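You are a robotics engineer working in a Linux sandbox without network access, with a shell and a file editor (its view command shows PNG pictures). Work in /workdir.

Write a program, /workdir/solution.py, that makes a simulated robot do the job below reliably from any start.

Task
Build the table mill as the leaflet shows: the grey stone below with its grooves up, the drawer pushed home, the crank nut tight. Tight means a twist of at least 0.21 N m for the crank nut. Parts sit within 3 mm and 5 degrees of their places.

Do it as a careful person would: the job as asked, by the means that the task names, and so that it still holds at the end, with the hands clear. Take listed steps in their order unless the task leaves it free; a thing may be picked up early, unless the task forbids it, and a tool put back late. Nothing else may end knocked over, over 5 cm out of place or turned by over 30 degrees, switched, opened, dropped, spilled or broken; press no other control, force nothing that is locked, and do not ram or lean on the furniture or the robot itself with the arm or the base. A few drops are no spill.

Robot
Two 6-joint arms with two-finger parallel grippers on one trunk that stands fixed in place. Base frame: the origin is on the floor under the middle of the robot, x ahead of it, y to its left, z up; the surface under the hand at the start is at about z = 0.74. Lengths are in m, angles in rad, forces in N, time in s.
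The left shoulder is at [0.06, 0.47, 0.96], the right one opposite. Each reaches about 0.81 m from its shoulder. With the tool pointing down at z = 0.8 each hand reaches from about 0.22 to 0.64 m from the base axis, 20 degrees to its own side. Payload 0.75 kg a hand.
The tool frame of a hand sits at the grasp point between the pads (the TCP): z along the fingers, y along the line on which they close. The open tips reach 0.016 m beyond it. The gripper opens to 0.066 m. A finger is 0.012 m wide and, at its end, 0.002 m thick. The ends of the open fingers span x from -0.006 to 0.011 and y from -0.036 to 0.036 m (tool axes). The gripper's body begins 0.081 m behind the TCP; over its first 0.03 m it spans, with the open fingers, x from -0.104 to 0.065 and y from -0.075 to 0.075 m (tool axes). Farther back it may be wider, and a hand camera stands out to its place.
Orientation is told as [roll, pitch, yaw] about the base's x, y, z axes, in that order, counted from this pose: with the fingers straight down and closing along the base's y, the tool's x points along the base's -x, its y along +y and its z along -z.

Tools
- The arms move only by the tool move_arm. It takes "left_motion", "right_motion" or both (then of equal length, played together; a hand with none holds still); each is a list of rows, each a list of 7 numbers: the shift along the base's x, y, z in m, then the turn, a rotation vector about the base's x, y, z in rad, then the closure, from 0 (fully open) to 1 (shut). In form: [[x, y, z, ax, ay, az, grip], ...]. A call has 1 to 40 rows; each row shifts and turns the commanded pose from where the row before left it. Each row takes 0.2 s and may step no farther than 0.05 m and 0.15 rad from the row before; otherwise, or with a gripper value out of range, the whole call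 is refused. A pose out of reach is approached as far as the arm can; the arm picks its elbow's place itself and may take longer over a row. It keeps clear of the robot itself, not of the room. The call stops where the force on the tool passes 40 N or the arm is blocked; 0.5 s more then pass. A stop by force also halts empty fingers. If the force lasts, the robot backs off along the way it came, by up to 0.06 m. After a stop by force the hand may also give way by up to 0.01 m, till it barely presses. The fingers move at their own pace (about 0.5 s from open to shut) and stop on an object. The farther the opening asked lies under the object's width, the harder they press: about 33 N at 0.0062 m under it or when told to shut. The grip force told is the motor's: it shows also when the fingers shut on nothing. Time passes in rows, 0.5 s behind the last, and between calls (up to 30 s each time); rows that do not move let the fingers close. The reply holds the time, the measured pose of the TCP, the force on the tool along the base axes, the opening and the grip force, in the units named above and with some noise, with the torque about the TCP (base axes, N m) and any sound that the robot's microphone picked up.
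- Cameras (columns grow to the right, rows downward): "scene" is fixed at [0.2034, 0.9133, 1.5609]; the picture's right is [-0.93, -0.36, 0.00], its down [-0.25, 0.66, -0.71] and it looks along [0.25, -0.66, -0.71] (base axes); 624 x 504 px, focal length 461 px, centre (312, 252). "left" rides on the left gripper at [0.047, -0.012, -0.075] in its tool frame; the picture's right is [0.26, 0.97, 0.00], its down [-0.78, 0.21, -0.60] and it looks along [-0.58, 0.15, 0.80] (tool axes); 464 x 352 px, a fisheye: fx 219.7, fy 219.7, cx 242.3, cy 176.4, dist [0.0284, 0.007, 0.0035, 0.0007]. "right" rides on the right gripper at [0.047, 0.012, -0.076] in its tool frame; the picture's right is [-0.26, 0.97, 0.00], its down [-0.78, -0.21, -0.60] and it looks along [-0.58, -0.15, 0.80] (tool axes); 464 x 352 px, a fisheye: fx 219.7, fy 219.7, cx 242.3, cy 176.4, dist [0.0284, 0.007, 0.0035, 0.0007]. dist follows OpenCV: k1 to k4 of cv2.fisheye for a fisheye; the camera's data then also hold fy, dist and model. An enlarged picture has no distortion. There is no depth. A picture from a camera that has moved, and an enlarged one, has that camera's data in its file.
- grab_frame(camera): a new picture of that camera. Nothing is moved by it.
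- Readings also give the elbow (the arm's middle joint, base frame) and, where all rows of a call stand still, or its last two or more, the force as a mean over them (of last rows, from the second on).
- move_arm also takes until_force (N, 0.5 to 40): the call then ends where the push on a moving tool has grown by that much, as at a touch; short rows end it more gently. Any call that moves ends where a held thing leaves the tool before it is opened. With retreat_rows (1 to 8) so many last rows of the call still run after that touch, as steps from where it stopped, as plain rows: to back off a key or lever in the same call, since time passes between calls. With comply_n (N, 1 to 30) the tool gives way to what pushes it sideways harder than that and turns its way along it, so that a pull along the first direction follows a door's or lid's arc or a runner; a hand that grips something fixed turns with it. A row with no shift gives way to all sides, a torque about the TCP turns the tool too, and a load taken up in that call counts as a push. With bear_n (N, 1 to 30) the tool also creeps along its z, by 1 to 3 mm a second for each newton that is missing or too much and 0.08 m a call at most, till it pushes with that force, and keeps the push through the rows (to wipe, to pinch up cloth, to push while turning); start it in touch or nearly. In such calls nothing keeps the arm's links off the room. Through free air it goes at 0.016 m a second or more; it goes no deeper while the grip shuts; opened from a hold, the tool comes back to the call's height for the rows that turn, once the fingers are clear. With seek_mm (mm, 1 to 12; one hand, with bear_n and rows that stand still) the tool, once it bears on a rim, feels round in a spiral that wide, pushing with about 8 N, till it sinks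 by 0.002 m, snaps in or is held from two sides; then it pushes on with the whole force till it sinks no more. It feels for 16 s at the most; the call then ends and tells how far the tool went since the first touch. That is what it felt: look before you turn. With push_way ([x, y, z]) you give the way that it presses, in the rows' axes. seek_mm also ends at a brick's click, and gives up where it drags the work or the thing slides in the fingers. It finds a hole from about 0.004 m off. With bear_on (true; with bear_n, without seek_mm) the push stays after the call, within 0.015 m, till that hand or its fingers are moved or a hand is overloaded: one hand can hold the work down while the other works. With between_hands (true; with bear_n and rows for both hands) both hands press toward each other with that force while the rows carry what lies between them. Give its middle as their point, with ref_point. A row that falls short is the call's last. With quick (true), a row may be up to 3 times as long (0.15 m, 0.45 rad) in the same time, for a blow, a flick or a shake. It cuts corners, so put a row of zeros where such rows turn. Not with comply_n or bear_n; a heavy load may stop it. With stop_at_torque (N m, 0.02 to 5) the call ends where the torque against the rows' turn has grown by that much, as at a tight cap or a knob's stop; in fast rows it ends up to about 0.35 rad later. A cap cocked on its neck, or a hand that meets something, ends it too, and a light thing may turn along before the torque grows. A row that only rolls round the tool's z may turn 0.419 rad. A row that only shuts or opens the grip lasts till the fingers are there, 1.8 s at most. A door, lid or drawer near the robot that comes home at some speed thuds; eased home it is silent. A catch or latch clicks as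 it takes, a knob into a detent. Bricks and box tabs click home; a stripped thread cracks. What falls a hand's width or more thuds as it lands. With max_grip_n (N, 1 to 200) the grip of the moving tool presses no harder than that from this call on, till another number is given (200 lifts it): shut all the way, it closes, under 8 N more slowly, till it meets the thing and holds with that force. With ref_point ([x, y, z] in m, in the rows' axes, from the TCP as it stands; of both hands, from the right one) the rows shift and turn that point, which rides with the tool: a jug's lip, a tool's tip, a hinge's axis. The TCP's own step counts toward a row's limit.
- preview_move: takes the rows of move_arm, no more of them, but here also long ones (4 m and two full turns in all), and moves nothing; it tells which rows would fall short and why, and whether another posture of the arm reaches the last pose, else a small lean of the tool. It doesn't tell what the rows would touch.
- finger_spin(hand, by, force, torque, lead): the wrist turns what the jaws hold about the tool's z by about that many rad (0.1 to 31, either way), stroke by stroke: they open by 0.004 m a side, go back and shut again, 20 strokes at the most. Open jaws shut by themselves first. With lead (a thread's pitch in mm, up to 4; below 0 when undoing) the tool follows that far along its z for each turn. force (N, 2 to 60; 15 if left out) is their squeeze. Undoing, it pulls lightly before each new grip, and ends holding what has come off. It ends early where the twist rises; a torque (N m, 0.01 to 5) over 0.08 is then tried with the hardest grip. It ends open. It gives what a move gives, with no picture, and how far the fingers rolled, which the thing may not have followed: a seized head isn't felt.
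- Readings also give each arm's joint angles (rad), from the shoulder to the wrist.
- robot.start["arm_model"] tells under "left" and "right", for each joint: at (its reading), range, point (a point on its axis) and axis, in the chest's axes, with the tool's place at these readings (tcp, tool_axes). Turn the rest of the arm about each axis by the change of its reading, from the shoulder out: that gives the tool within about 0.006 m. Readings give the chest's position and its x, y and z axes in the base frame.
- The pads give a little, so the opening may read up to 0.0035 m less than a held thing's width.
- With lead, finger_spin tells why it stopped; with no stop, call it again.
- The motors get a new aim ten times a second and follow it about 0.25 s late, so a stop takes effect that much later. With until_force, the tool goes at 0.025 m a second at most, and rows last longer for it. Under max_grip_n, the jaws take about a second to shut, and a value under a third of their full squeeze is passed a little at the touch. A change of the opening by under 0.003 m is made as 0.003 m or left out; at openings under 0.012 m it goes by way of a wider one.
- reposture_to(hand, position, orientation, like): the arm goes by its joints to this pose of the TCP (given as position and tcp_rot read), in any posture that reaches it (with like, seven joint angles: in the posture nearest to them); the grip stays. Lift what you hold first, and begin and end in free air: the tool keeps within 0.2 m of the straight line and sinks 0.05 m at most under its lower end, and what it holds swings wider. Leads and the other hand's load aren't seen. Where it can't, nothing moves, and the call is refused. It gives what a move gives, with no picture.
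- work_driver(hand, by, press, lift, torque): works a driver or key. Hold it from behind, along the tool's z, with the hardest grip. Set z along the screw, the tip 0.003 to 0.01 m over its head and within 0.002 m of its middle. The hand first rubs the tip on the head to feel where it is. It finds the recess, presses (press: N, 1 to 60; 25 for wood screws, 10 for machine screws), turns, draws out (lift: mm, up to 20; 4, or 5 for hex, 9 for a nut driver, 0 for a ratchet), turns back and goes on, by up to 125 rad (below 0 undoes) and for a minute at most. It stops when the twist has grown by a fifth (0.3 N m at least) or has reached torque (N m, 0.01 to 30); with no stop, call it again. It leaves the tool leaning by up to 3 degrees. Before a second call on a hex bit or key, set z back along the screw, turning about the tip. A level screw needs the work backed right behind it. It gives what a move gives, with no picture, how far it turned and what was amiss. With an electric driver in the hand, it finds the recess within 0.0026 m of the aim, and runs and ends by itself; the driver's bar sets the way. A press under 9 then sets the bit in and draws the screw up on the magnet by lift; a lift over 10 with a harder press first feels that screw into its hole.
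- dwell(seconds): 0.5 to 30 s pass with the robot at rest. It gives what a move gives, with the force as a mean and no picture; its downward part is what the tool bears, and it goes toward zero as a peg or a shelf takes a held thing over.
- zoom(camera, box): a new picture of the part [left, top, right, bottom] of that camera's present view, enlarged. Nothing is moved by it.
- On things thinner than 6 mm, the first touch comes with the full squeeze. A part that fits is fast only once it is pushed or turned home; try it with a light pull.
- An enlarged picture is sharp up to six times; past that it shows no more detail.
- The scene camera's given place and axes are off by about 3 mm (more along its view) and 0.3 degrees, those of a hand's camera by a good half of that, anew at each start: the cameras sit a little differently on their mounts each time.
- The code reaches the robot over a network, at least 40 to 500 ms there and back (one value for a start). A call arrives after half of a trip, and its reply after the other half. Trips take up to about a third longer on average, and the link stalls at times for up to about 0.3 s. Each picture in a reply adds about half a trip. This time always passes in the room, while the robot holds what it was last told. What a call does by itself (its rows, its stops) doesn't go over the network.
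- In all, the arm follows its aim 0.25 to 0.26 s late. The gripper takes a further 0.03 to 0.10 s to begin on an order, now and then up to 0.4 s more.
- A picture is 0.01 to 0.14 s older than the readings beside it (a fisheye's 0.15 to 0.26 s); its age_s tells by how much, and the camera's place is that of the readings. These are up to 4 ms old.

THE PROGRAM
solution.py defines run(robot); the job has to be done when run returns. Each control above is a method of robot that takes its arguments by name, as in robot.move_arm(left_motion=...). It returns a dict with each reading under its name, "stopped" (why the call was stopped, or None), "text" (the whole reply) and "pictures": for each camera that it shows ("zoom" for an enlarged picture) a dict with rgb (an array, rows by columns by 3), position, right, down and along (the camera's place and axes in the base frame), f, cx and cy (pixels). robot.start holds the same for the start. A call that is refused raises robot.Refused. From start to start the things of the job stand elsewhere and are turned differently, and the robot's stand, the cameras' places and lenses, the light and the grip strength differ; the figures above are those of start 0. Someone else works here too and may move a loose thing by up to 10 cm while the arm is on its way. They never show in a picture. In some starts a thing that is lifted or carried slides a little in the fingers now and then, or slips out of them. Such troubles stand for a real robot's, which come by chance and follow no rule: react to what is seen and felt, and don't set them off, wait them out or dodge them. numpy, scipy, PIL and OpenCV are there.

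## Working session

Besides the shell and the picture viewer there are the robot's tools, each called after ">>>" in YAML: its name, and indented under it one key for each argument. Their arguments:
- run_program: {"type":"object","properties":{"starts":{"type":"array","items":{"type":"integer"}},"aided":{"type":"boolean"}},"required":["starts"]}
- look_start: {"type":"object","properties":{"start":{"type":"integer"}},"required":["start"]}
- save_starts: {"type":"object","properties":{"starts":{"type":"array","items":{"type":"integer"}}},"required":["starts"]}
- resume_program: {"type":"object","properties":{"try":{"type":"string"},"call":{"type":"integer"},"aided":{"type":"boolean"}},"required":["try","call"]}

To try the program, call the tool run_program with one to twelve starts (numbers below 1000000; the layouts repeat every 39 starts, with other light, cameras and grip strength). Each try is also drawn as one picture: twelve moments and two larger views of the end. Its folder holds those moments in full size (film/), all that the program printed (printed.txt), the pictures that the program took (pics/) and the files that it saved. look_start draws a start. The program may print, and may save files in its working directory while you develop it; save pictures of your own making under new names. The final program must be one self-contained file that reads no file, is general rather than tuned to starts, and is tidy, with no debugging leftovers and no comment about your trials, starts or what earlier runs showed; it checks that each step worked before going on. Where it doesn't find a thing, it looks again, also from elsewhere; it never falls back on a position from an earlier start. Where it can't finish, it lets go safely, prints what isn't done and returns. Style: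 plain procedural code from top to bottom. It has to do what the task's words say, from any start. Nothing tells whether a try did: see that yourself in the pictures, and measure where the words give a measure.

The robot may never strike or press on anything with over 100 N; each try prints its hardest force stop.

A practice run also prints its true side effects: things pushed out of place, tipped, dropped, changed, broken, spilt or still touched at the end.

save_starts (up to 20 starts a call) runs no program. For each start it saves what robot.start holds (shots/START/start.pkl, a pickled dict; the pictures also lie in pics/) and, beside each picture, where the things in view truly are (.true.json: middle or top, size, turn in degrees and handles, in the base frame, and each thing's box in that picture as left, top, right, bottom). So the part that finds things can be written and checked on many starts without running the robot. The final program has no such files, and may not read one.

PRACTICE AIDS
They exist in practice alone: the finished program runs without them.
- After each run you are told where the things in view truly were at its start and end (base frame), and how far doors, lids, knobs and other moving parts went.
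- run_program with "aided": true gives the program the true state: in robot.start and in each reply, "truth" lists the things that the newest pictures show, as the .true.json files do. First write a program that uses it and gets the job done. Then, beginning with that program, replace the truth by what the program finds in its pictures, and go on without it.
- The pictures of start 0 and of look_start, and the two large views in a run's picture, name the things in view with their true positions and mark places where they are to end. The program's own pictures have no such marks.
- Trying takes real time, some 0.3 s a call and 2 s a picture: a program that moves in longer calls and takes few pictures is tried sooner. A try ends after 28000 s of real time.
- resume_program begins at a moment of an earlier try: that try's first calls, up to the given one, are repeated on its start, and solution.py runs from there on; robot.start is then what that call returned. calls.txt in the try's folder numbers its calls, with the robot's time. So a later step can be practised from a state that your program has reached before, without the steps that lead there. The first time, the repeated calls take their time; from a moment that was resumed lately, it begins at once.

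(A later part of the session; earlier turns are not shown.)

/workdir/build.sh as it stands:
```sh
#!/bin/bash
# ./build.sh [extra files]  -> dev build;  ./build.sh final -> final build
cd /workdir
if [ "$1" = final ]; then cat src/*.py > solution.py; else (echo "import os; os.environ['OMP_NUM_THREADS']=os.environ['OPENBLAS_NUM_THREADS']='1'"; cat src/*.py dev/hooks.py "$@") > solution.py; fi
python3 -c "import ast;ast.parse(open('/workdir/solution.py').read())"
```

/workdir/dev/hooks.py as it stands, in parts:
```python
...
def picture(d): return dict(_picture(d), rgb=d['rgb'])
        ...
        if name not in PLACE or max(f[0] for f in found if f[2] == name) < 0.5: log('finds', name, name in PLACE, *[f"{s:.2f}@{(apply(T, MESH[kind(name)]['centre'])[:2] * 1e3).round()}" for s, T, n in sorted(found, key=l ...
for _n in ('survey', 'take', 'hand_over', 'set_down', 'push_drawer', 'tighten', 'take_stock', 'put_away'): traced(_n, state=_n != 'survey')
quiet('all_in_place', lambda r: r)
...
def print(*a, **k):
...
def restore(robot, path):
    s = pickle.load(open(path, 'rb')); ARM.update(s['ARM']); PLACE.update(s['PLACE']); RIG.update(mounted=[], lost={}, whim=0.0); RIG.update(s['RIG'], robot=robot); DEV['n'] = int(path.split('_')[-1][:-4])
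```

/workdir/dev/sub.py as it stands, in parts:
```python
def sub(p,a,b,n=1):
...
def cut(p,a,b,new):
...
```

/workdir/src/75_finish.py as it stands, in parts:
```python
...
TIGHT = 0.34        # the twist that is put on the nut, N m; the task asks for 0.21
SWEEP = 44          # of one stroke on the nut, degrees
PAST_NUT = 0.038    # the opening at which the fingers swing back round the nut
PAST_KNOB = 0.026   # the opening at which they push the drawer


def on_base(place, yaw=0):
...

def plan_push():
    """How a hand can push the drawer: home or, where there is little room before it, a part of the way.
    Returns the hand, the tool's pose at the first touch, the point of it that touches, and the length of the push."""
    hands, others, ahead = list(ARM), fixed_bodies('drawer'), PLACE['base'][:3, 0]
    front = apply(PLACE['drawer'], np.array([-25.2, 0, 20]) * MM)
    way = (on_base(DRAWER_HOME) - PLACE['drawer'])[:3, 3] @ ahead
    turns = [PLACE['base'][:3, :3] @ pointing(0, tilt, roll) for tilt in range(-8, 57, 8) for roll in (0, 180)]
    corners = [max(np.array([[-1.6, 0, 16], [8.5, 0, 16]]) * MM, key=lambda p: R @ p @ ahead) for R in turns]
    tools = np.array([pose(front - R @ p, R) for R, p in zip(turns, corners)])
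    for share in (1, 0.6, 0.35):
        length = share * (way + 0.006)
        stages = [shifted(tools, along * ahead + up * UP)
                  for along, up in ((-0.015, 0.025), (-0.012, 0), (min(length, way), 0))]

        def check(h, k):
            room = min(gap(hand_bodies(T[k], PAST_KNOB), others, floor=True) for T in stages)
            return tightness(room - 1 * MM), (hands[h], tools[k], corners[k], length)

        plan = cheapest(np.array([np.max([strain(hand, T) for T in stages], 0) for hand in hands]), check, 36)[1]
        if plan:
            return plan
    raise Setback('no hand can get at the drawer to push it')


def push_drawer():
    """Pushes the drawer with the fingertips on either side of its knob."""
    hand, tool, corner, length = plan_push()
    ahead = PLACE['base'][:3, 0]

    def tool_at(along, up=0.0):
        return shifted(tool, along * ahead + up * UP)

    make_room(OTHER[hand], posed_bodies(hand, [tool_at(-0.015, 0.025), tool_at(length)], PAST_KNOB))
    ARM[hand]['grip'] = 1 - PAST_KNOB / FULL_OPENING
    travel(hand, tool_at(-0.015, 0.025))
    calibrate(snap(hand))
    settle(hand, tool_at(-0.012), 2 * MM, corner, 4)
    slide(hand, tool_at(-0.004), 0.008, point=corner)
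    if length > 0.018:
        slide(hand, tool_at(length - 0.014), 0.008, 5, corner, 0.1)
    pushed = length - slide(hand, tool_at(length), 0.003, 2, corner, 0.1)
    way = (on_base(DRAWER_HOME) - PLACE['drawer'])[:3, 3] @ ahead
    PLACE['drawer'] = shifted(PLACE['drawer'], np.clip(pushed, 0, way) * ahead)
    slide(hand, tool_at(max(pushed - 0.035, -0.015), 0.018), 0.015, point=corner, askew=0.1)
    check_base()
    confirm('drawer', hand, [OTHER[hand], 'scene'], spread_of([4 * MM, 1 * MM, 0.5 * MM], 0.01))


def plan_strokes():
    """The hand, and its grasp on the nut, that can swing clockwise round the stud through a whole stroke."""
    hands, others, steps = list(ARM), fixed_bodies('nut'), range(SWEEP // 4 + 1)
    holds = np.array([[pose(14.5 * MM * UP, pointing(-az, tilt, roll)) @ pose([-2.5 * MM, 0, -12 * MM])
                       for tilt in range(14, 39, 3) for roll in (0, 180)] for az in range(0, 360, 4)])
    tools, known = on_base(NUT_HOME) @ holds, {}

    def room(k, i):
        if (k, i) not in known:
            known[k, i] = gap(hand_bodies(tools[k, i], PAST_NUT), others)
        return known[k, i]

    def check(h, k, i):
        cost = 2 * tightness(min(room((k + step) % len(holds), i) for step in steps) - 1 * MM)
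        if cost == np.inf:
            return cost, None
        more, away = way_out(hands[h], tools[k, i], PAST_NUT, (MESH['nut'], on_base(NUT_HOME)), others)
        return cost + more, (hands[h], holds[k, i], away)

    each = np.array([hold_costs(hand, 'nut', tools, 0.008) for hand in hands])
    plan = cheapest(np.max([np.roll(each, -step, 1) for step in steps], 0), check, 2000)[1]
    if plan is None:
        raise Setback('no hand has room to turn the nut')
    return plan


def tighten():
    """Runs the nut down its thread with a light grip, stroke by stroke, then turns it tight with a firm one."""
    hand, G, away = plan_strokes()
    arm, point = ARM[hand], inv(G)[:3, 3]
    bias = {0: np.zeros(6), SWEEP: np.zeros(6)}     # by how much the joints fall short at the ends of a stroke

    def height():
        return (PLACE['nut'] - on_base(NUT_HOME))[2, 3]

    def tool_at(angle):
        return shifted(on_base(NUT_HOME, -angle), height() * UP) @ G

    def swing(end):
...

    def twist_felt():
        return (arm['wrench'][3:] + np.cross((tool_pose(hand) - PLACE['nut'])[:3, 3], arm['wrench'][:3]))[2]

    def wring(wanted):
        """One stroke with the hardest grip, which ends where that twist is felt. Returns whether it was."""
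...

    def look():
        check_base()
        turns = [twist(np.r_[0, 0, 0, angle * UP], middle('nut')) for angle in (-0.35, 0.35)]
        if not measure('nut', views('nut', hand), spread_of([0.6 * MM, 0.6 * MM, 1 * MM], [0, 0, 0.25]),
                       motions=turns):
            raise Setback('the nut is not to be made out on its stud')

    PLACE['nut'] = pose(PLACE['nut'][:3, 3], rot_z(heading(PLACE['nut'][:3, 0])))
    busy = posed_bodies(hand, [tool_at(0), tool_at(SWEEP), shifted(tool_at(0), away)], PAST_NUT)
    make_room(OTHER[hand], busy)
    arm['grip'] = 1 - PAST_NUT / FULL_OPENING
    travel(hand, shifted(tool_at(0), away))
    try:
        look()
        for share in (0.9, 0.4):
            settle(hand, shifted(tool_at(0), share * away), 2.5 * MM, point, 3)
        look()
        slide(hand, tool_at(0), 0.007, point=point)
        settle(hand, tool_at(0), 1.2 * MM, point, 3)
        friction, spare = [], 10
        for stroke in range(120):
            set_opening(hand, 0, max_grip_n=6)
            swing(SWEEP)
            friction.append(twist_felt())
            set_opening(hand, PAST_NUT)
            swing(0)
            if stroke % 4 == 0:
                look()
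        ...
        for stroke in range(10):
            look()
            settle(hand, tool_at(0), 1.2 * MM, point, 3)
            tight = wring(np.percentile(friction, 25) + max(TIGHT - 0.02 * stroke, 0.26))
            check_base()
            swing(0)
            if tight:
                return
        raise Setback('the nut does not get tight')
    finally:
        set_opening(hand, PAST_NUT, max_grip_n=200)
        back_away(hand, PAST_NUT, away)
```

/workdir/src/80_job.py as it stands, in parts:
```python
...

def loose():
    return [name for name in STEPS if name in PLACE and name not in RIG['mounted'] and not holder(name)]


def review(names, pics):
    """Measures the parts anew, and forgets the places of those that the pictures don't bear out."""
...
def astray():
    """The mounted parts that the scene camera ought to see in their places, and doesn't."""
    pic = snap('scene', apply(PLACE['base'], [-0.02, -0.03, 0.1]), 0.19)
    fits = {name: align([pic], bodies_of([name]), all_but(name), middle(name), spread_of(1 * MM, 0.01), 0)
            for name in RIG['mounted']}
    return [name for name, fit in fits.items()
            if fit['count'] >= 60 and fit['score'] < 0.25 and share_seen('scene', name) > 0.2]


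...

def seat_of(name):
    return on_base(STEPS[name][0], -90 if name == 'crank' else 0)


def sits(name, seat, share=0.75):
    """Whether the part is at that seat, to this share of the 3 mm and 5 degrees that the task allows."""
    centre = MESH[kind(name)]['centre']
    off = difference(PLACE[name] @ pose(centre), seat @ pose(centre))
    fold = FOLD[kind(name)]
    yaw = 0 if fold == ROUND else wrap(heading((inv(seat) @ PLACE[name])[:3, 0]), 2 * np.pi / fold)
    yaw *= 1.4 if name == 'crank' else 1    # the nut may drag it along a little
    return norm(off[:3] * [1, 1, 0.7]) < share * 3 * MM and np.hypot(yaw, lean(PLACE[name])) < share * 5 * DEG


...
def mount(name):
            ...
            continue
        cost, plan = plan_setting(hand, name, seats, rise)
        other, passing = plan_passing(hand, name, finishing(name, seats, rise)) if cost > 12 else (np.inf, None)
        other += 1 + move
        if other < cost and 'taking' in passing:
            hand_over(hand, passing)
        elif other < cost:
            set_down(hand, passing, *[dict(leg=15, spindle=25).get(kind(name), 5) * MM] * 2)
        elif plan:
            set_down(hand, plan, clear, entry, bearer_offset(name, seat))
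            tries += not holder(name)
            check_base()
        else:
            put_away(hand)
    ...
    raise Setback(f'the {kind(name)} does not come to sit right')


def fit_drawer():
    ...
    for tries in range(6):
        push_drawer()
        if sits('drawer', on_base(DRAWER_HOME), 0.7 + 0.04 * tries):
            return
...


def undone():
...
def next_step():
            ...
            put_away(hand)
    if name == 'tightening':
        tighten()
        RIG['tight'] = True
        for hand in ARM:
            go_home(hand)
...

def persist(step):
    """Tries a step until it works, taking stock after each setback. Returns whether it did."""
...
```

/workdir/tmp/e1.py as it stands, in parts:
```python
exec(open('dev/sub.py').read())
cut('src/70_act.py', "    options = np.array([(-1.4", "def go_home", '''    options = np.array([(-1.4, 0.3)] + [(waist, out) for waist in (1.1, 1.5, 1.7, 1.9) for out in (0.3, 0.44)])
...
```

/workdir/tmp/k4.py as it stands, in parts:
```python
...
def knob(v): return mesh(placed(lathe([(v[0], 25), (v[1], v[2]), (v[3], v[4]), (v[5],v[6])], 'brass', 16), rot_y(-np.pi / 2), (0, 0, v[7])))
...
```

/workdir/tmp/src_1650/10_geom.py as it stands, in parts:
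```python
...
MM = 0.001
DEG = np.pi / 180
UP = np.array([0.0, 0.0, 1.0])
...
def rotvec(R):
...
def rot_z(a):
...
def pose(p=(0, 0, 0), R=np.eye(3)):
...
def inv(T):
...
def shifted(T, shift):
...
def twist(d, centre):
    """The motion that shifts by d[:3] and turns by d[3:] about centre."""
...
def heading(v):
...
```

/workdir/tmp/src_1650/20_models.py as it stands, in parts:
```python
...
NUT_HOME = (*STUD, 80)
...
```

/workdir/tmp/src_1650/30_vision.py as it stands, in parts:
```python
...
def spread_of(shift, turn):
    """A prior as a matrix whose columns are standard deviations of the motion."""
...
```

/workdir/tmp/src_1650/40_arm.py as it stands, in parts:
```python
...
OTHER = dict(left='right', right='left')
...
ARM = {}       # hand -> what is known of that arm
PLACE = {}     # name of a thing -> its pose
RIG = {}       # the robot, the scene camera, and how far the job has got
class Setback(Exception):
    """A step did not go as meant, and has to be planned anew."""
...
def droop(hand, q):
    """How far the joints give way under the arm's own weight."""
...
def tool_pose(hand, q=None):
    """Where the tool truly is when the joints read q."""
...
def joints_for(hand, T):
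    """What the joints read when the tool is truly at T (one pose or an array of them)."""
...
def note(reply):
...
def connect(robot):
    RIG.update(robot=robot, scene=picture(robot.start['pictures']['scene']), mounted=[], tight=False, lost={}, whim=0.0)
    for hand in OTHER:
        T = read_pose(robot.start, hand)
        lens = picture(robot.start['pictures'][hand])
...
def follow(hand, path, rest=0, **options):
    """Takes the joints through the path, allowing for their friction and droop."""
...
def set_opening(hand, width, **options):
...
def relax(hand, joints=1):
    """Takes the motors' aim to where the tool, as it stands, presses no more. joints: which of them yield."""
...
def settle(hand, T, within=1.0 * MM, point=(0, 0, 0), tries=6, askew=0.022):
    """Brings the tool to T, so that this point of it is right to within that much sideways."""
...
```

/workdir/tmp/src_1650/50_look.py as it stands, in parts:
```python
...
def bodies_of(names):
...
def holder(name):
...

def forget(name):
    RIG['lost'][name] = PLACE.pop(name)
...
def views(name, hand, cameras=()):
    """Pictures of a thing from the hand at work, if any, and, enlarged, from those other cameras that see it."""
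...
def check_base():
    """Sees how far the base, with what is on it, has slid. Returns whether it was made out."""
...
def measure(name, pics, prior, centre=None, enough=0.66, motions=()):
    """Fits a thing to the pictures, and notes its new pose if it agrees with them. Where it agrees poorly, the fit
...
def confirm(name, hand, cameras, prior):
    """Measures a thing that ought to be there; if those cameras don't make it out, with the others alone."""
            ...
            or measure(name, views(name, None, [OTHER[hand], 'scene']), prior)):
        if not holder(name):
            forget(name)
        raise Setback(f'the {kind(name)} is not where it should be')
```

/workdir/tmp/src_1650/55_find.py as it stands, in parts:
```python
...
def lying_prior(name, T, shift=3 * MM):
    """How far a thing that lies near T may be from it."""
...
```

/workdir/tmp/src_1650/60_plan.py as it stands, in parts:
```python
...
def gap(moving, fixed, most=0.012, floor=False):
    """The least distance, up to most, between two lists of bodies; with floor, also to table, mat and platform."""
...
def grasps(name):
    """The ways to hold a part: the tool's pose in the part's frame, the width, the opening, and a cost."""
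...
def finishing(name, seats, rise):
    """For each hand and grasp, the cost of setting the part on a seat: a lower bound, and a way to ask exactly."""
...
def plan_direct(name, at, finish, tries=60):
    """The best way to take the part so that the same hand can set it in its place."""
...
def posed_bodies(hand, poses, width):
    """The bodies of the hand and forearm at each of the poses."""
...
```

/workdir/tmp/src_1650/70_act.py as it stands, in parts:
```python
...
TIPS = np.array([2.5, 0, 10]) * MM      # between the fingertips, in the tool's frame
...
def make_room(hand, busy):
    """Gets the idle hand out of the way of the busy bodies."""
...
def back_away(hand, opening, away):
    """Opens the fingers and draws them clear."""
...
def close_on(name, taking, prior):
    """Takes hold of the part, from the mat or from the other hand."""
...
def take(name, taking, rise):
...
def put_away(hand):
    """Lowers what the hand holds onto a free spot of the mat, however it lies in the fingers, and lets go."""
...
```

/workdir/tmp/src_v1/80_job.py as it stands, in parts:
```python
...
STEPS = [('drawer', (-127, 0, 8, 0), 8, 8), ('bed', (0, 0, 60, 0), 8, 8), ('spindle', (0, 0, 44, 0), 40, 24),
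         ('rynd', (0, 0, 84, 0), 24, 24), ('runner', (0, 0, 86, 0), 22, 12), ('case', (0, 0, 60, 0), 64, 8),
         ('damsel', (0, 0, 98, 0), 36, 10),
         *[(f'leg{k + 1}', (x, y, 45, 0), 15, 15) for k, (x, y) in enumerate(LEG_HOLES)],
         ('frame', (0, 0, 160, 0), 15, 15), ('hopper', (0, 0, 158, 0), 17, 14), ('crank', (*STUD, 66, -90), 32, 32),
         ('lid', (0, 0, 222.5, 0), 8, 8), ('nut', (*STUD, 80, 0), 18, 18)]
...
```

```bash
cd /workdir; grep -c "left the tool" runs/04[67]*/log.txt | tr '\n' ' '; cat > tmp/ed.py <<'E'
exec(open('dev/sub.py').read())
P='src/75_finish.py'
sub(P,"        if plan:\n            return plan\n    raise Setback('no hand can get at the drawer to push it')\n","        if plan:\n            return plan\n    return None\n")
sub(P,'''def push_drawer():
    """Pushes the drawer with the fingertips on either side of its knob."""
    hand, tool, corner, length = plan_push()
''','''def clear_runners():
    """Puts aside the part that lies nearest to the drawer."""
    name = min(set(loose()) - {'drawer'}, key=lambda n: gap(bodies_of([n]), bodies_of(['drawer']), 0.15))
    taking = plan_direct(name, PLACE[name], finishing(name, PLACE[name][None], 0.045))[1]
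    if taking is None:
        raise Setback('no hand can get at the drawer to push it')
    take(name, taking, 0.045)
    put_away(taking['hand'])
    confirm(name, taking['hand'], ['scene'], lying_prior(name, PLACE[name]))


def push_drawer(hand, tool, corner, length):
    """Pushes the drawer with the fingertips on either side of its knob."""
''')
sub(P,'def plan_strokes():','''def crank_turn():
    return heading((inv(seat_of('crank')) @ PLACE['crank'])[:3, 0])


def turn_crank():
    """Takes the crank by its handle and swings it round the stud into its place."""
    seat, prior = seat_of('crank'), spread_of(1 * MM, [0.005, 0.005, 0.04])
    bound, exactly = finishing('crank', seat[None], 0)
    by_handle = {hand: np.where(grasps('crank')['G'][:, 0, 3] > 0.04, bound[hand], np.inf) for hand in ARM}
    taking = plan_direct('crank', PLACE['crank'], (by_handle, exactly))[1]
    if taking is None:
        raise Setback('no hand can get at the crank to turn it')
    hand, turn = taking['hand'], crank_turn()
    tools = [T @ taking['G'] for T in (PLACE['crank'], seat)]
    make_room(OTHER[hand], posed_bodies(hand, tools + [shifted(T, taking['away']) for T in tools], taking['opening']))
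    close_on('crank', taking, prior)
    ARM[hand]['held'] = None
    try:
        for angle in np.linspace(turn, 0, int(abs(turn) / 0.08) + 2)[1:]:
            PLACE['crank'] = seat @ pose(R=rot_z(angle))
            settle(hand, PLACE['crank'] @ inv(ARM[hand]['in_hand']), (2 if angle else 0.6) * MM, TIPS, 4)
    finally:
        relax(hand, np.eye(6)[0])
        back_away(hand, taking['opening'], rot_z(-turn) @ taking['away'])
    check_base()
    confirm('crank', hand, ['scene'], prior)


def plan_strokes():''')
cut(P,"    bias = {0: np.zeros(6)","    def twist_felt():",'''    leads = np.zeros((2, 6))    # by how much the motors' aim has to lead the joints at the two ends of a stroke

    def height():
        return (PLACE['nut'] - on_base(NUT_HOME))[2, 3]

    def tool_at(angle):
        return shifted(on_base(NUT_HOME, -angle), height() * UP) @ G

    def lead():
        return arm['aim'] - arm['slack'] - droop(hand, arm['q']) - arm['q']

    def swing(end):
        """Turns the hand round the stud; on the way back it goes higher, to keep off the crank's handle."""
        start = -rotvec((tool_pose(hand) @ inv(tool_at(0)))[:3, :3])[2] / DEG
        rises = np.array([0.6, 1, 1, 1, 1, 1, 0.5, 0]) * max(7 * MM - height(), 0) * (end == 0)
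        with suppress(Slip):
            follow(hand, [joints_for(hand, shifted(tool_at(angle), rise * UP)) - lead()
                          + np.array([SWEEP - angle, angle]) @ leads / SWEEP
                          for angle, rise in zip(np.linspace(start, end, 9)[1:], rises)], 2)

    def stroke():
        set_opening(hand, 0, max_grip_n=6)
        swing(SWEEP)
        RIG['friction'].append(twist_felt())
        set_opening(hand, PAST_NUT)
        leads[1] += 0.4 * (joints_for(hand, tool_at(SWEEP)) - arm['q'])
        swing(0)
        leads[0] += 0.4 * (joints_for(hand, tool_at(0)) - arm['q'])

''')
cut(P,"    def look():","    PLACE['nut'] = pose(",'''    def look():
        check_base()
        pics, stud = views('nut', hand), PLACE['crank'][:3, 3]
        turns = [twist(np.r_[0, 0, 0, angle * UP], stud) for angle in (-0.35, 0.35)]
        if not measure('nut', pics, spread_of([0.6 * MM, 0.6 * MM, 1 * MM], [0, 0, 0.25]), motions=turns):
            raise Setback('the nut is not to be made out on its stud')
        measure('crank', pics, spread_of([0.2 * MM, 0.2 * MM, 0], [0, 0, 0.06]), stud, motions=turns)
        if abs(crank_turn()) > CRANK_PLAY:
            raise Setback('the crank has been turned')

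''')
cut(P,"        friction, spare = [], 10","        raise Setback('the nut does not get tight')",'''        leads += lead()
        spare = 10
        for count in range(120):
            stroke()
            if count % 4 == 0:
                look()
            spare -= height() < 2 * MM
            if spare == 0:
                break
        else:
            raise Setback('the nut does not run down its thread')
        look()
        for count in range(10):
            settle(hand, tool_at(0), 1.2 * MM, point, 3)
            tight = wring(np.percentile(RIG['friction'], 25) + max(TIGHT - 0.02 * count, 0.26))
            check_base()
            swing(0)
            look()
            if tight:
                return
''')
sub(P,"PAST_KNOB = 0.026   # the opening at which they push the drawer\n","PAST_KNOB = 0.026   # the opening at which they push the drawer\nCRANK_PLAY = 0.06   # how far the crank may be turned from its place, rad; the task allows 0.087\n")
sub('src/40_arm.py',"    RIG.update(robot=robot, scene=picture(robot.start['pictures']['scene']), mounted=[], tight=False, lost={}, whim=0.0)\n","    RIG.update(robot=robot, scene=picture(robot.start['pictures']['scene']), mounted=[], tight=False, lost={},\n               friction=[], whim=0.0)\n")
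sub('src/50_look.py',"        if not holder(name):\n            forget(name)","        if not holder(name) and name not in RIG['mounted']:\n            forget(name)")
P='src/80_job.py'
sub(P,'''        push_drawer()
        if sits''','''        plan = plan_push()
        push_drawer(*plan) if plan else clear_runners()
        if sits''')
sub(P,'''    if name == 'tightening':
        tighten()''','''    if name == 'tightening':
        if abs(crank_turn()) > 0.85 * CRANK_PLAY:
            turn_crank()
        tighten()''')
sub(P,'''    """The mounted parts that the scene camera ought to see in their places, and doesn't."""''','''    """The mounted parts that the scene camera ought to see in their places, and doesn't. The crank can only turn."""''')
sub(P,"            for name in RIG['mounted']}","            for name in RIG['mounted'] if name != 'crank'}")
sub(P,"    # the nut may drag it along a little","    # some play is kept for the work on the nut")
sub(P,'''def loose():
    return [name for name in STEPS if name in PLACE and name not in RIG['mounted'] and not holder(name)]


''','')
sub('src/50_look.py','def forget(name):','''def loose():
    return [name for name in STEPS if name in PLACE and name not in RIG['mounted'] and not holder(name)]


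def forget(name):''')
sub(P,'''def seat_of(name):
    return on_base(STEPS[name][0], -90 if name == 'crank' else 0)


''','')
sub('src/75_finish.py','def plan_push():','''def seat_of(name):
    return on_base(STEPS[name][0], -90 if name == 'crank' else 0)


def plan_push():''')
sub('dev/hooks.py',"'push_drawer', 'tighten',","'push_drawer', 'tighten', 'turn_crank', 'clear_runners',")
sub('dev/hooks.py',"RIG.update(mounted=[], lost={}, whim=0.0)","RIG.update(mounted=[], lost={}, whim=0.0, friction=[0.14])")
E
python3 tmp/ed.py; ./build.sh; cat dev/r1.py; sed -n '/^def tighten/,$p' src/75_finish.py; ls runs/047_start69/dbg/*.pkl | tail -22 | tr '\n' ' '; grep -n "> tighten\|travel" runs/047_start69/log.txt | sed -n '/tighten/,$p' | head -8
```

```text
runs/046_start41/log.txt:0 runs/046_start44/log.txt:0 runs/046_start45/log.txt:0 runs/046_start46/log.txt:0 runs/046_start52/log.txt:2 runs/046_start54/log.txt:0 runs/046_start55/log.txt:0 runs/046_start56/log.txt:1 runs/046_start57/log.txt:4 runs/046_start59/log.txt:1 runs/047_start60/log.txt:1 runs/047_start63/log.txt:2 runs/047_start64/log.txt:0 runs/047_start67/log.txt:0 runs/047_start68/log.txt:0 runs/047_start69/log.txt:0 runs/047_start71/log.txt:0 runs/047_start72/log.txt:0 runs/047_start74/log.txt:9 runs/047_start75/log.txt:0 runs/047_start76/log.txt:0 runs/047_start77/log.txt:1 

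def main(robot):
    restore(robot, '/workdir/runs/040_start58/dbg/state_1026.pkl'); note(robot.start); ARM['right']['aim'] = ARM['right']['q']
    hand = 'left'; arm = ARM[hand]; JOINT_ENDS[1, 4] = 2.15
    def hop(tag):
        pic = snap('scene', apply(PLACE['base'], [-0.02, -0.03, 0.1]), 0.19)
        fit = align([pic], bodies_of(['hopper']), all_but('hopper'), middle('hopper'), spread_of(1 * MM, 0.01), 0)
        log(tag, round(fit['score'], 2), ARM['left']['q'] * 100, ARM['right']['q'] * 100)
    plan = plan_setting(hand, 'crank', seat_of('crank') @ twins('crank'), 0.052)[1]; seat = plan['seat']
    tool_at = lambda h: shifted(seat, h * UP) @ inv(arm['in_hand'])
    busy = posed_bodies(hand, [tool_at(0), tool_at(.062), shifted(tool_at(0), plan['away'])], plan['opening'])
    travel(hand, tool_at(.062)); hop('left')
    for k in range(3):
        stand_by('right', busy, apply(shifted(seat, .032 * UP), dots(MESH['crank'], 0.012)), unit(apply(seat, MESH['crank']['centre']) - apply(tool_at(0), arm['mount'][:3, 3])))
        hop('right')
        go_home('right'); hop('home')
def tighten():
    """Runs the nut down its thread with a light grip, stroke by stroke, then turns it tight with a firm one."""
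    hand, G, away = plan_strokes()
    arm, point = ARM[hand], inv(G)[:3, 3]
    leads = np.zeros((2, 6))    # by how much the motors' aim has to lead the joints at the two ends of a stroke

    def height():
        return (PLACE['nut'] - on_base(NUT_HOME))[2, 3]

    def tool_at(angle):
        return shifted(on_base(NUT_HOME, -angle), height() * UP) @ G

    def lead():
        return arm['aim'] - arm['slack'] - droop(hand, arm['q']) - arm['q']

    def swing(end):
        """Turns the hand round the stud; on the way back it goes higher, to keep off the crank's handle."""
        start = -rotvec((tool_pose(hand) @ inv(tool_at(0)))[:3, :3])[2] / DEG
        rises = np.array([0.6, 1, 1, 1, 1, 1, 0.5, 0]) * max(7 * MM - height(), 0) * (end == 0)
        with suppress(Slip):
            follow(hand, [joints_for(hand, shifted(tool_at(angle), rise * UP)) - lead()
                          + np.array([SWEEP - angle, angle]) @ leads / SWEEP
                          for angle, rise in zip(np.linspace(start, end, 9)[1:], rises)], 2)

    def stroke():
        set_opening(hand, 0, max_grip_n=6)
        swing(SWEEP)
        RIG['friction'].append(twist_felt())
        set_opening(hand, PAST_NUT)
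        leads[1] += 0.4 * (joints_for(hand, tool_at(SWEEP)) - arm['q'])
        swing(0)
        leads[0] += 0.4 * (joints_for(hand, tool_at(0)) - arm['q'])

    def twist_felt():
        return (arm['wrench'][3:] + np.cross((tool_pose(hand) - PLACE['nut'])[:3, 3], arm['wrench'][:3]))[2]

    def wring(wanted):
        """One stroke with the hardest grip, which ends where that twist is felt. Returns whether it was."""
        set_opening(hand, 0, max_grip_n=200)
        twists = [0.0]
        for step in np.diff([joints_for(hand, tool_at(angle)) for angle in range(0, SWEEP + 1, 4)], axis=0):
            if np.mean(twists[-2:]) < wanted:
                with suppress(Slip):
                    follow(hand, [arm['q'] + step / 2, arm['q'] + step], 2)
                twists.append(twist_felt())
        set_opening(hand, PAST_NUT)
        return np.mean(twists[-2:]) >= wanted

    def look():
        check_base()
        pics, stud = views('nut', hand), PLACE['crank'][:3, 3]
        turns = [twist(np.r_[0, 0, 0, angle * UP], stud) for angle in (-0.35, 0.35)]
        if not measure('nut', pics, spread_of([0.6 * MM, 0.6 * MM, 1 * MM], [0, 0, 0.25]), motions=turns):
            raise Setback('the nut is not to be made out on its stud')
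        measure('crank', pics, spread_of([0.2 * MM, 0.2 * MM, 0], [0, 0, 0.06]), stud, motions=turns)
        if abs(crank_turn()) > CRANK_PLAY:
            raise Setback('the crank has been turned')

    PLACE['nut'] = pose(PLACE['nut'][:3, 3], rot_z(heading(PLACE['nut'][:3, 0])))
    busy = posed_bodies(hand, [tool_at(0), tool_at(SWEEP), shifted(tool_at(0), away)], PAST_NUT)
    make_room(OTHER[hand], busy)
    arm['grip'] = 1 - PAST_NUT / FULL_OPENING
    travel(hand, shifted(tool_at(0), away))
    try:
        look()
        for share in (0.9, 0.4):
            settle(hand, shifted(tool_at(0), share * away), 2.5 * MM, point, 3)
        look()
        slide(hand, tool_at(0), 0.007, point=point)
        settle(hand, tool_at(0), 1.2 * MM, point, 3)
        leads += lead()
        spare = 10
        for count in range(120):
            stroke()
            if count % 4 == 0:
                look()
            spare -= height() < 2 * MM
            if spare == 0:
                break
        else:
            raise Setback('the nut does not run down its thread')
        look()
        for count in range(10):
            settle(hand, tool_at(0), 1.2 * MM, point, 3)
            tight = wring(np.percentile(RIG['friction'], 25) + max(TIGHT - 0.02 * count, 0.26))
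            check_base()
            swing(0)
            look()
            if tight:
                return
        raise Setback('the nut does not get tight')
    finally:
        set_opening(hand, PAST_NUT, max_grip_n=200)
        back_away(hand, PAST_NUT, away)
runs/047_start69/dbg/state_565.pkl runs/047_start69/dbg/state_582.pkl runs/047_start69/dbg/state_645.pkl runs/047_start69/dbg/state_647.pkl runs/047_start69/dbg/state_662.pkl runs/047_start69/dbg/state_700.pkl runs/047_start69/dbg/state_720.pkl runs/047_start69/dbg/state_757.pkl runs/047_start69/dbg/state_759.pkl runs/047_start69/dbg/state_774.pkl runs/047_start69/dbg/state_815.pkl runs/047_start69/dbg/state_817.pkl runs/047_start69/dbg/state_835.pkl runs/047_start69/dbg/state_858.pkl runs/047_start69/dbg/state_88.pkl runs/047_start69/dbg/state_892.pkl runs/047_start69/dbg/state_894.pkl runs/047_start69/dbg/state_911.pkl runs/047_start69/dbg/state_934.pkl runs/047_start69/dbg/state_978.pkl runs/047_start69/dbg/state_980.pkl runs/047_start69/dbg/state_999.pkl 1050:[1150 1421 278] > tighten
1052:[1151 1425 279]  travel (1) right [0.7 -0.4 -4.5 -0.2 -2 1]
1317:[1396 1870 291] travel (1) left [-2.4 -3.5 -3.6 13.5 -2 -3.1]
1318:[1397 1876 291] travel (1) right [-1.9 -0.8 -5 -9.4 -1 -2.8]
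1319:[1399 1878 292] travel (1) left [-0.5 2.1 4.1 -11.4 -2.8 -2.1]
1320:[1400 1879 292] travel (1) right [0.6 0 -0.1 -2.4 5.3 -4.6]
1327:[1405 1881 292]  travel (1) left [0.1 -0.9 -3.3 9.1 2.5 -0.1]
1328:[1406 1882 292]  travel (1) right [0.8 -0.4 2.6 14.4 -8.3 1.5]
```

```bash
cd /workdir; for r in 046_start52 046_start57 047_start74 047_start63; do echo $r; grep -n -B1 -A2 "left the tool" runs/$r/log.txt | cut -c1-200 | head -30; done; cat > dev/r1.py <<'E'

def main(robot):
    restore(robot, '/workdir/runs/047_start69/dbg/state_1150.pkl'); note(robot.start)
    for h in ARM: ARM[h]['aim'] = ARM[h]['q'] + droop(h, ARM[h]['q']); ARM[h]['slack'] = np.zeros(6)
    if robot.start['t'] > 1800: PLACE['nut'] = on_base(NUT_HOME)
    else: RIG['friction'] = []
    for k in range(3):
        if undone(): persist(next_step)
    print(undone())
E
./build.sh dev/r1.py
```

```text
046_start52
1172-[1291 1560 265]  set_opening (1) right 0.0 -> 28.6
1173:[1292 1562 265]  REPLY stopped in row 5 (right hand): the held thing left the tool; the commanded pose is now the measured one ['stopped in row 5 (right hand): the held thing left the tool; the c
1174-[1293 1563 265]  set_opening (1) right 38.0 -> 37.8
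1175-[1294 1566 265]  swing 8 az 74 TZ -0.06 w 37.8 g 0.1 [-2.2 -1.6 22.7] [-13.9 -10.8 0.1]
--
1372-[1471 1881 273]  set_opening (1) right 0.0 -> 29.1
1373:[1472 1883 273]  REPLY stopped in row 4 (right hand): the held thing left the tool; the commanded pose is now the measured one ['stopped in row 4 (right hand): the held thing left the tool; the c
1374-[1473 1884 273]  set_opening (1) right 38.0 -> 38.2
1375-[1474 1886 273]  swing 8 az 71 TZ -0.08 w 38.2 g 0.1 [-2.9 -1.7 23.2] [-13.9 -10.7 0.5]
046_start57
162-[171 291 79]   set_opening (1) left 0.0 -> 8.8
163:[174 296 79]   REPLY stopped in row 4 (left hand): the held thing left the tool; the commanded pose is now the measured one ['stopped in row 4 (left hand): the held thing left the tool; the comman
164:[174 296 79]   ! Setback the left arm stopped in row 4 (left hand): the held thing left the tool
165:[174 296 79]  ! Setback the left arm stopped in row 4 (left hand): the held thing left the tool
166:[174 296 79] PRINT Trying anew: the left arm stopped in row 4 (left hand): the held thing left the tool.
167-[174 296 79] > take_stock
168-[175 302 80]  travel (1) left [1.4 -0.8 2.5 -6.9 -0.9 -6.7]
047_start74
238-[258 435 107]  > set_down left 0.024 0.024
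239:[259 438 107]   REPLY stopped in row 6 (left hand): the held thing left the tool; the commanded pose is now the measured one ['stopped in row 6 (left hand): the held thing left the tool; the comma
240:[259 438 107]   ! Setback the left arm stopped in row 6 (left hand): the held thing left the tool
241:[259 438 107]  ! Setback the left arm stopped in row 6 (left hand): the held thing left the tool
242:[259 438 107] PRINT Trying anew: the left arm stopped in row 6 (left hand): the held thing left the tool.
243-[259 438 107] > take_stock
244-[260 445 108]  travel (1) left [1.1 0.1 1.5 -4.1 3.9 -4.7]
--
955-[1021 1460 256]  > hand_over left
956:[1022 1466 257]   REPLY stopped in row 13 (left hand): the held thing left the tool; the commanded pose is now the measured one ['heard: thud', 'stopped in row 13 (left hand): the held thing left 
957:[1022 1466 257]   ! Setback the left arm stopped in row 13 (left hand): the held thing left the tool
958:[1022 1466 257]  ! Setback the left arm stopped in row 13 (left hand): the held thing left the tool
959:[1022 1466 257] PRINT Trying anew: the left arm stopped in row 13 (left hand): the held thing left the tool.
960-[1022 1466 257] > take_stock
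961-[1023 1474 257]  travel (1) left [-0.6 -1.1 0.2 -0.6 6.5 -6.8]
--
1226-[1295 1887 306]  set_opening (1) right 0.0 -> 28.1
1227:[1296 1889 306]  REPLY stopped in row 4 (right hand): the held thing left the tool; the commanded pose is now the measured one ['stopped in row 4 (right hand): the held thing left the tool; the c
1228-[1297 1890 306]  set_opening (1) right 38.0 -> 38.0
1229-[1298 1893 306]  swing 8 az 74 TZ -0.08 w 38.0 g 0.1 [-2.1 -4.7 21.7] [-12.6 -11.1 0.5]
047_start63
1408-[1475 2151 320]  set_opening (1) right 0.0 -> 29.4
1409:[1476 2153 320]  REPLY stopped in row 7 (right hand): the held thing left the tool; the commanded pose is now the measured one ['stopped in row 7 (right hand): the held thing left the tool; the c
1410-[1477 2154 320]  set_opening (1) right 38.0 -> 37.8
1411-[1478 2157 320]  swing 8 az 76 TZ -0.04 w 37.8 g 0.2 [-4.8 -2.6 22.4] [-10 -8.8 0.6]
--
1432-[1497 2193 321]  set_opening (1) right 0.0 -> 29.4
1433:[1498 2196 321]  REPLY stopped in row 7 (right hand): the held thing left the tool; the commanded pose is now the measured one ['stopped in row 7 (right hand): the held thing left the tool; the c
1434-[1499 2197 321]  set_opening (1) right 38.0 -> 37.8
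1435-[1500 2199 321]  swing 8 az 73 TZ -0.03 w 37.8 g 0.4 [-5.5 -2.7 19.3] [-11.5 -9.7 0.6]
```

>>> resume_program:
  try: "047_start69"
  call: 1400

```text
start 69: the program ran to its end; ended at 3183 s after 1219 calls; force stops 0; side effects: none; picture: runs/048_start69/film.png
truly, at the start (base frame, m): flour drawer middle [0.295, -0.069, 0.768], turned 92.0 degrees; bed stone middle [0.542, 0.34, 0.764], turned -15.0 degrees; mill spindle middle [0.35, 0.52, 0.784], turned -90.0 degrees; iron rynd middle [0.316, 0.33, 0.759], turned 56.0 degrees; runner stone middle [0.415, 0.335, 0.767], turned -90.0 degrees; stone case middle [0.557, 0.55, 0.789], turned -178.0 degrees; brass damsel middle [0.485, 0.429, 0.779], turned 36.0 degrees; turned leg middle [0.35, -0.165, 0.817], turned -90.0 degrees; turned leg middle [0.35, -0.215, 0.817], turned -90.0 degrees; turned leg middle [0.35, -0.265, 0.817], turned -90.0 degrees; turned leg middle [0.35, -0.315, 0.817], turned -90.0 degrees; hopper frame middle [0.575, -0.299, 0.758], turned 165.0 degrees; mill hopper middle [0.565, -0.105, 0.788], turned -90.0 degrees; hopper lid middle [0.455, -0.075, 0.767], turned -90.0 degrees; crank handle middle [0.295, 0.224, 0.775], turned -106.0 degrees; crank nut middle [0.36, 0.025, 0.761], turned -90.0 degrees
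truly, at the end (base frame, m): flour drawer middle [0.387, 0.223, 0.776], turned 178.0 degrees; runner stone middle [0.384, 0.16, 0.853], turned 75.0 degrees; stone case middle [0.385, 0.162, 0.849], turned 89.0 degrees; brass damsel middle [0.384, 0.161, 0.877], turned -161.0 degrees; turned leg middle [0.315, 0.097, 0.862], turned -121.0 degrees; turned leg middle [0.451, 0.094, 0.862], turned 178.0 degrees; turned leg middle [0.455, 0.229, 0.862], turned -63.0 degrees; turned leg middle [0.319, 0.232, 0.862], turned -63.0 degrees; hopper frame middle [0.385, 0.163, 0.918], turned 178.0 degrees; mill hopper middle [0.386, 0.164, 0.946], turned -92.0 degrees; hopper lid middle [0.385, 0.163, 0.99], turned 178.0 degrees; crank handle middle [0.236, 0.164, 0.841], turned -155.0 degrees; crank nut middle [0.245, 0.167, 0.841], turned 133.0 degrees; mill frame middle [0.341, 0.199, 0.801], turned 178.0 degrees
Trying anew: the crank has been turned.
Trying anew: the crank is not where it should be.
Trying anew: the crank has been turned.
Trying anew: the crank has been turned.
Trying anew: the crank has been turned.
Trying anew: the crank is not where it should be.
Trying anew: the crank has been turned.
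Trying anew: the crank has been turned.
Trying anew: the crank has been turned.
Trying anew: the crank is not where it should be.
Trying anew: the crank has been turned.
Trying anew: the crank has been turned.
Trying anew: the crank has been turned.
Trying anew: the crank has been turned.
Trying anew: the crank has been turned.
Trying anew: the crank has been turned.
Trying anew: the crank has been turned.
Trying anew: the crank has been turned.
Trying anew: the crank has been turned.
Trying anew: the crank is not where it should be.
Trying anew: the crank has been turned.
Trying anew: the crank has been turned.
Trying anew: the crank has been turned.
Trying anew: no hand can get at the crank to turn it.
Trying anew: no hand can get at the crank to turn it.
Trying anew: no hand can get at the crank to turn it.
Trying anew: no hand can get at the crank to turn it.
['tightening']
```

```bash
cd /workdir; head -75 runs/048_start69/log.txt | grep -v calibrate | cut -c1-170; grep -c . runs/048_start69/log.txt; grep "check_base" runs/048_start69/log.txt | awk '{print $NF}' | tr -d ']' | tr '\n' ' ' | cut -c1-600
```

```text
[1150 0 2] > tighten
[1150 0 4]  plan_strokes (0) right tilt 32 az 68 camz -0.53
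[1151 1886 4]  travel (1) right [1.7 1.9 -4.9 -1.7 1.1 -1.6]
[1152 1886 4]  check_base 0.65/700 [0.1 -0.3 -1.1]
[1153 1886 4]  measure nut True score 0.70 r:0.70/95 moved [0.3 -0.1 0 0 0 -261.1]
[1153 1886 4]  OFF nut [0.3 -0.1 -7.5 0 0] yaw -15.0 free
[1153 1886 5]  measure crank True score 0.61 r:0.61/220 moved [3.6 0.8 0 0 0 517.3]
[1153 1886 5]  OFF crank [0.2 -0.5 0.2 -1.2 -3] yaw 30.5 free
[1154 1888 5]  set_opening (1) right 38.0 -> 38.4
[1155 1889 5]  set_opening (1) right 38.0 -> 38.4
[1159 1893 5]  slide (4) right left 1.1 [-1.2 1.1 1.3 12 -17.6 7] [3.8 2.3 -3.7]
[1161 1896 5]  slide (2) right left -2.3 [-0.7 0.5 -2.4 3.1 -7.8 2.3] [13.3 11.1 0.7]
[1161 1896 5]  ! Setback the crank has been turned
[1161 1896 5] PRINT Trying anew: the crank has been turned.
[1161 1896 5] > take_stock
[1162 1897 5]  travel (1) left [-0.3 0.2 -0.3 -3.1 3.4 -1.3]
[1163 1903 5]  travel (1) right [-0.5 -0.1 -1.1 2.1 1 5.5]
[1164 1903 5]  check_base 0.67/700 [0 0.1 0.3]
[1174 1903 6] > turn_crank
[1175 1911 7]  travel (1) right [1.4 -0.7 -0.8 0.3 3.3 -4.1]
[1177 1911 8]  measure crank True score 0.65 r:0.64/222 s:0.66/75 moved [-0.4 -0.1 0 1.8 -2.1 0.2]
[1177 1911 8]  OFF crank [-0.1 -0.5 0.2 -0.1 -5.5] yaw 30.5 free
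[1177 1911 8]  settle (0) right [2.1 0.2 -4.3 1.8 4.4 -3.4]
[1179 1915 8]  slide (2) right left -0.6 [0.9 -0.1 0.9 -1.5 6.6 -3.2] [-3.5 -4 3]
[1180 1915 8]  measure crank True score 0.68 r:0.68/266 moved [0.3 0 -0.1 1.7 1.1 0]
[1180 1915 8]  OFF crank [0.2 -0.5 0.2 1.9 -4.9] yaw 30.5 free
[1180 1915 8]  settle (0) right [1.6 0.8 -0.7 -0.6 9.3 -2.7]
[1184 1920 8]  slide (4) right left 0.0 [-0.3 0.4 0 -5.2 12.1 -7.8] [-1.1 -1.5 2.7]
[1184 1920 8]  settle (0) right [-0.3 0.4 0 -5.2 12.1 -7.8]
[1185 1921 8]  set_opening (1) right 0.0 -> 15.0
[1186 1922 8]  settle (1) right [-1.9 -0.6 -0.2 -7.1 7 -3.2]
[1187 1923 8]  settle (1) right [-0.8 0.2 -0.5 -1.5 3.6 6.9]
[1188 1924 8]  settle (1) right [-0.3 0.6 -0.6 -2.9 -1.6 -1.5]
[1189 1925 8]  settle (1) right [-0.9 1 -0.9 3.6 0.3 -0.9]
[1193 1929 8]  settle (4) right [-1.1 1.6 -0.7 1.7 4.1 10.3]
[1197 1933 9]  settle (4) right [-1.4 2.4 -1.2 -1.2 6.1 17.7]
[1201 1937 9]  settle (4) right [-2.6 2.6 -1.1 2.3 9.2 22.3]
[1202 1938 9]  relax (1) right [-1.5 -1.3 6.5]
[1203 1939 9]  set_opening (1) right 29.4 -> 29.1
[1208 1944 9]  slide (5) right left 1.0 [0.5 -0.2 1.1 26.7 -34.9 23.1] [-3.2 -4 -2.2]
[1210 1948 9]  slide (2) right left 0.7 [-0.6 0.2 0.5 37.5 -41 26.9] [2.1 2.1 -3.4]
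[1211 1948 10]  check_base 0.65/700 [-5.2 -7.2 -79.8]
[1213 1948 12]  measure crank False score 0.10 r:0.11/236 s:0.08/161 moved [0 0 0 0 0 0]
[1213 1948 12]  OFF crank [0 0 0 0 0] yaw 0.0 free
[1214 1948 13]  measure crank False score 0.08 s:0.08/161 moved [0 0 0 0 0 0]
[1214 1948 13]  OFF crank [0 0 0 0 0] yaw 0.0 free
[1214 1948 13]  ! Setback the crank is not where it should be
[1214 1948 13] PRINT Trying anew: the crank is not where it should be.
[1214 1948 13] > take_stock
[1215 1953 13]  travel (1) left [-0.7 2.6 3.6 -13.5 -2.1 -0.1]
[1216 1959 13]  travel (1) right [0.1 0.4 -1.4 -4 -0.2 2.6]
[1217 1959 13]  check_base 0.67/700 [0.1 0 -0.6]
[1227 1959 14] > tighten
[1227 1959 15]  plan_strokes (0) right tilt 26 az 72 camz -0.44
[1228 1968 15]  travel (1) right [-0.8 -1.5 -2.4 -0.3 3.9 -2.3]
[1229 1968 15]  check_base 0.66/700 [0 0 0.2]
[1230 1968 15]  measure nut True score 0.74 r:0.74/94 moved [0 0 -0.1 0 0 -12.4]
[1230 1968 15]  OFF nut [0.2 -0.1 -7.6 0 0] yaw -15.7 free
[1230 1968 16]  measure crank True score 0.60 r:0.60/221 moved [4.4 0.2 0 0 0 529.7]
[1230 1968 16]  OFF crank [0 -0.6 0 0 0] yaw 30.4 free
[1231 1970 16]  set_opening (1) right 38.0 -> 38.1
[1232 1971 16]  set_opening (1) right 38.0 -> 38.1
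[1235 1974 16]  slide (3) right left -2.5 [-1.2 -0.6 -2.9 7.9 -11.1 -3.4] [2.5 2.2 -0.9]
[1237 1977 16]  slide (2) right left 0.3 [-0.6 0.1 0.2 17.9 -22.5 4.1] [1.5 2.2 -4.2]
[1237 1977 16]  ! Setback the crank has been turned
[1237 1977 16] PRINT Trying anew: the crank has been turned.
[1237 1977 16] > take_stock
[1238 1978 16]  travel (1) left [1.1 -1.3 -2.7 9.6 -1.5 0]
[1239 1985 16]  travel (1) right [-0.1 0.9 -3.6 -5.8 1.8 3.7]
[1240 1985 16]  check_base 0.66/700 [0 0 0.1]
934
-1.1 0.3 -79.8 -0.6 0.2 0.1 -77.8 -0.2 -0.2 -95.6 -0.7 -0.2 -124.5 -0.4 -0.4 -0.2 -82 -0.4 -0.2 -7.6 -0.5 -161.7 -0.2 0.1 0.1 -87.1 -0.5 0.2 -98.7 -0.4 0.1 -131 -0.4 0.4 -81 0.2 -0.4 -76 0 0.1 -79.7 -0.9 -0.9 -78.5 -0.6 -77.5 -0.2 -1.8 -76.5 -0.7 -0.6 0.6 -78.6 -0.2 -0.4 -92.6 -0.4 0.5 -0.5 0 0 
```

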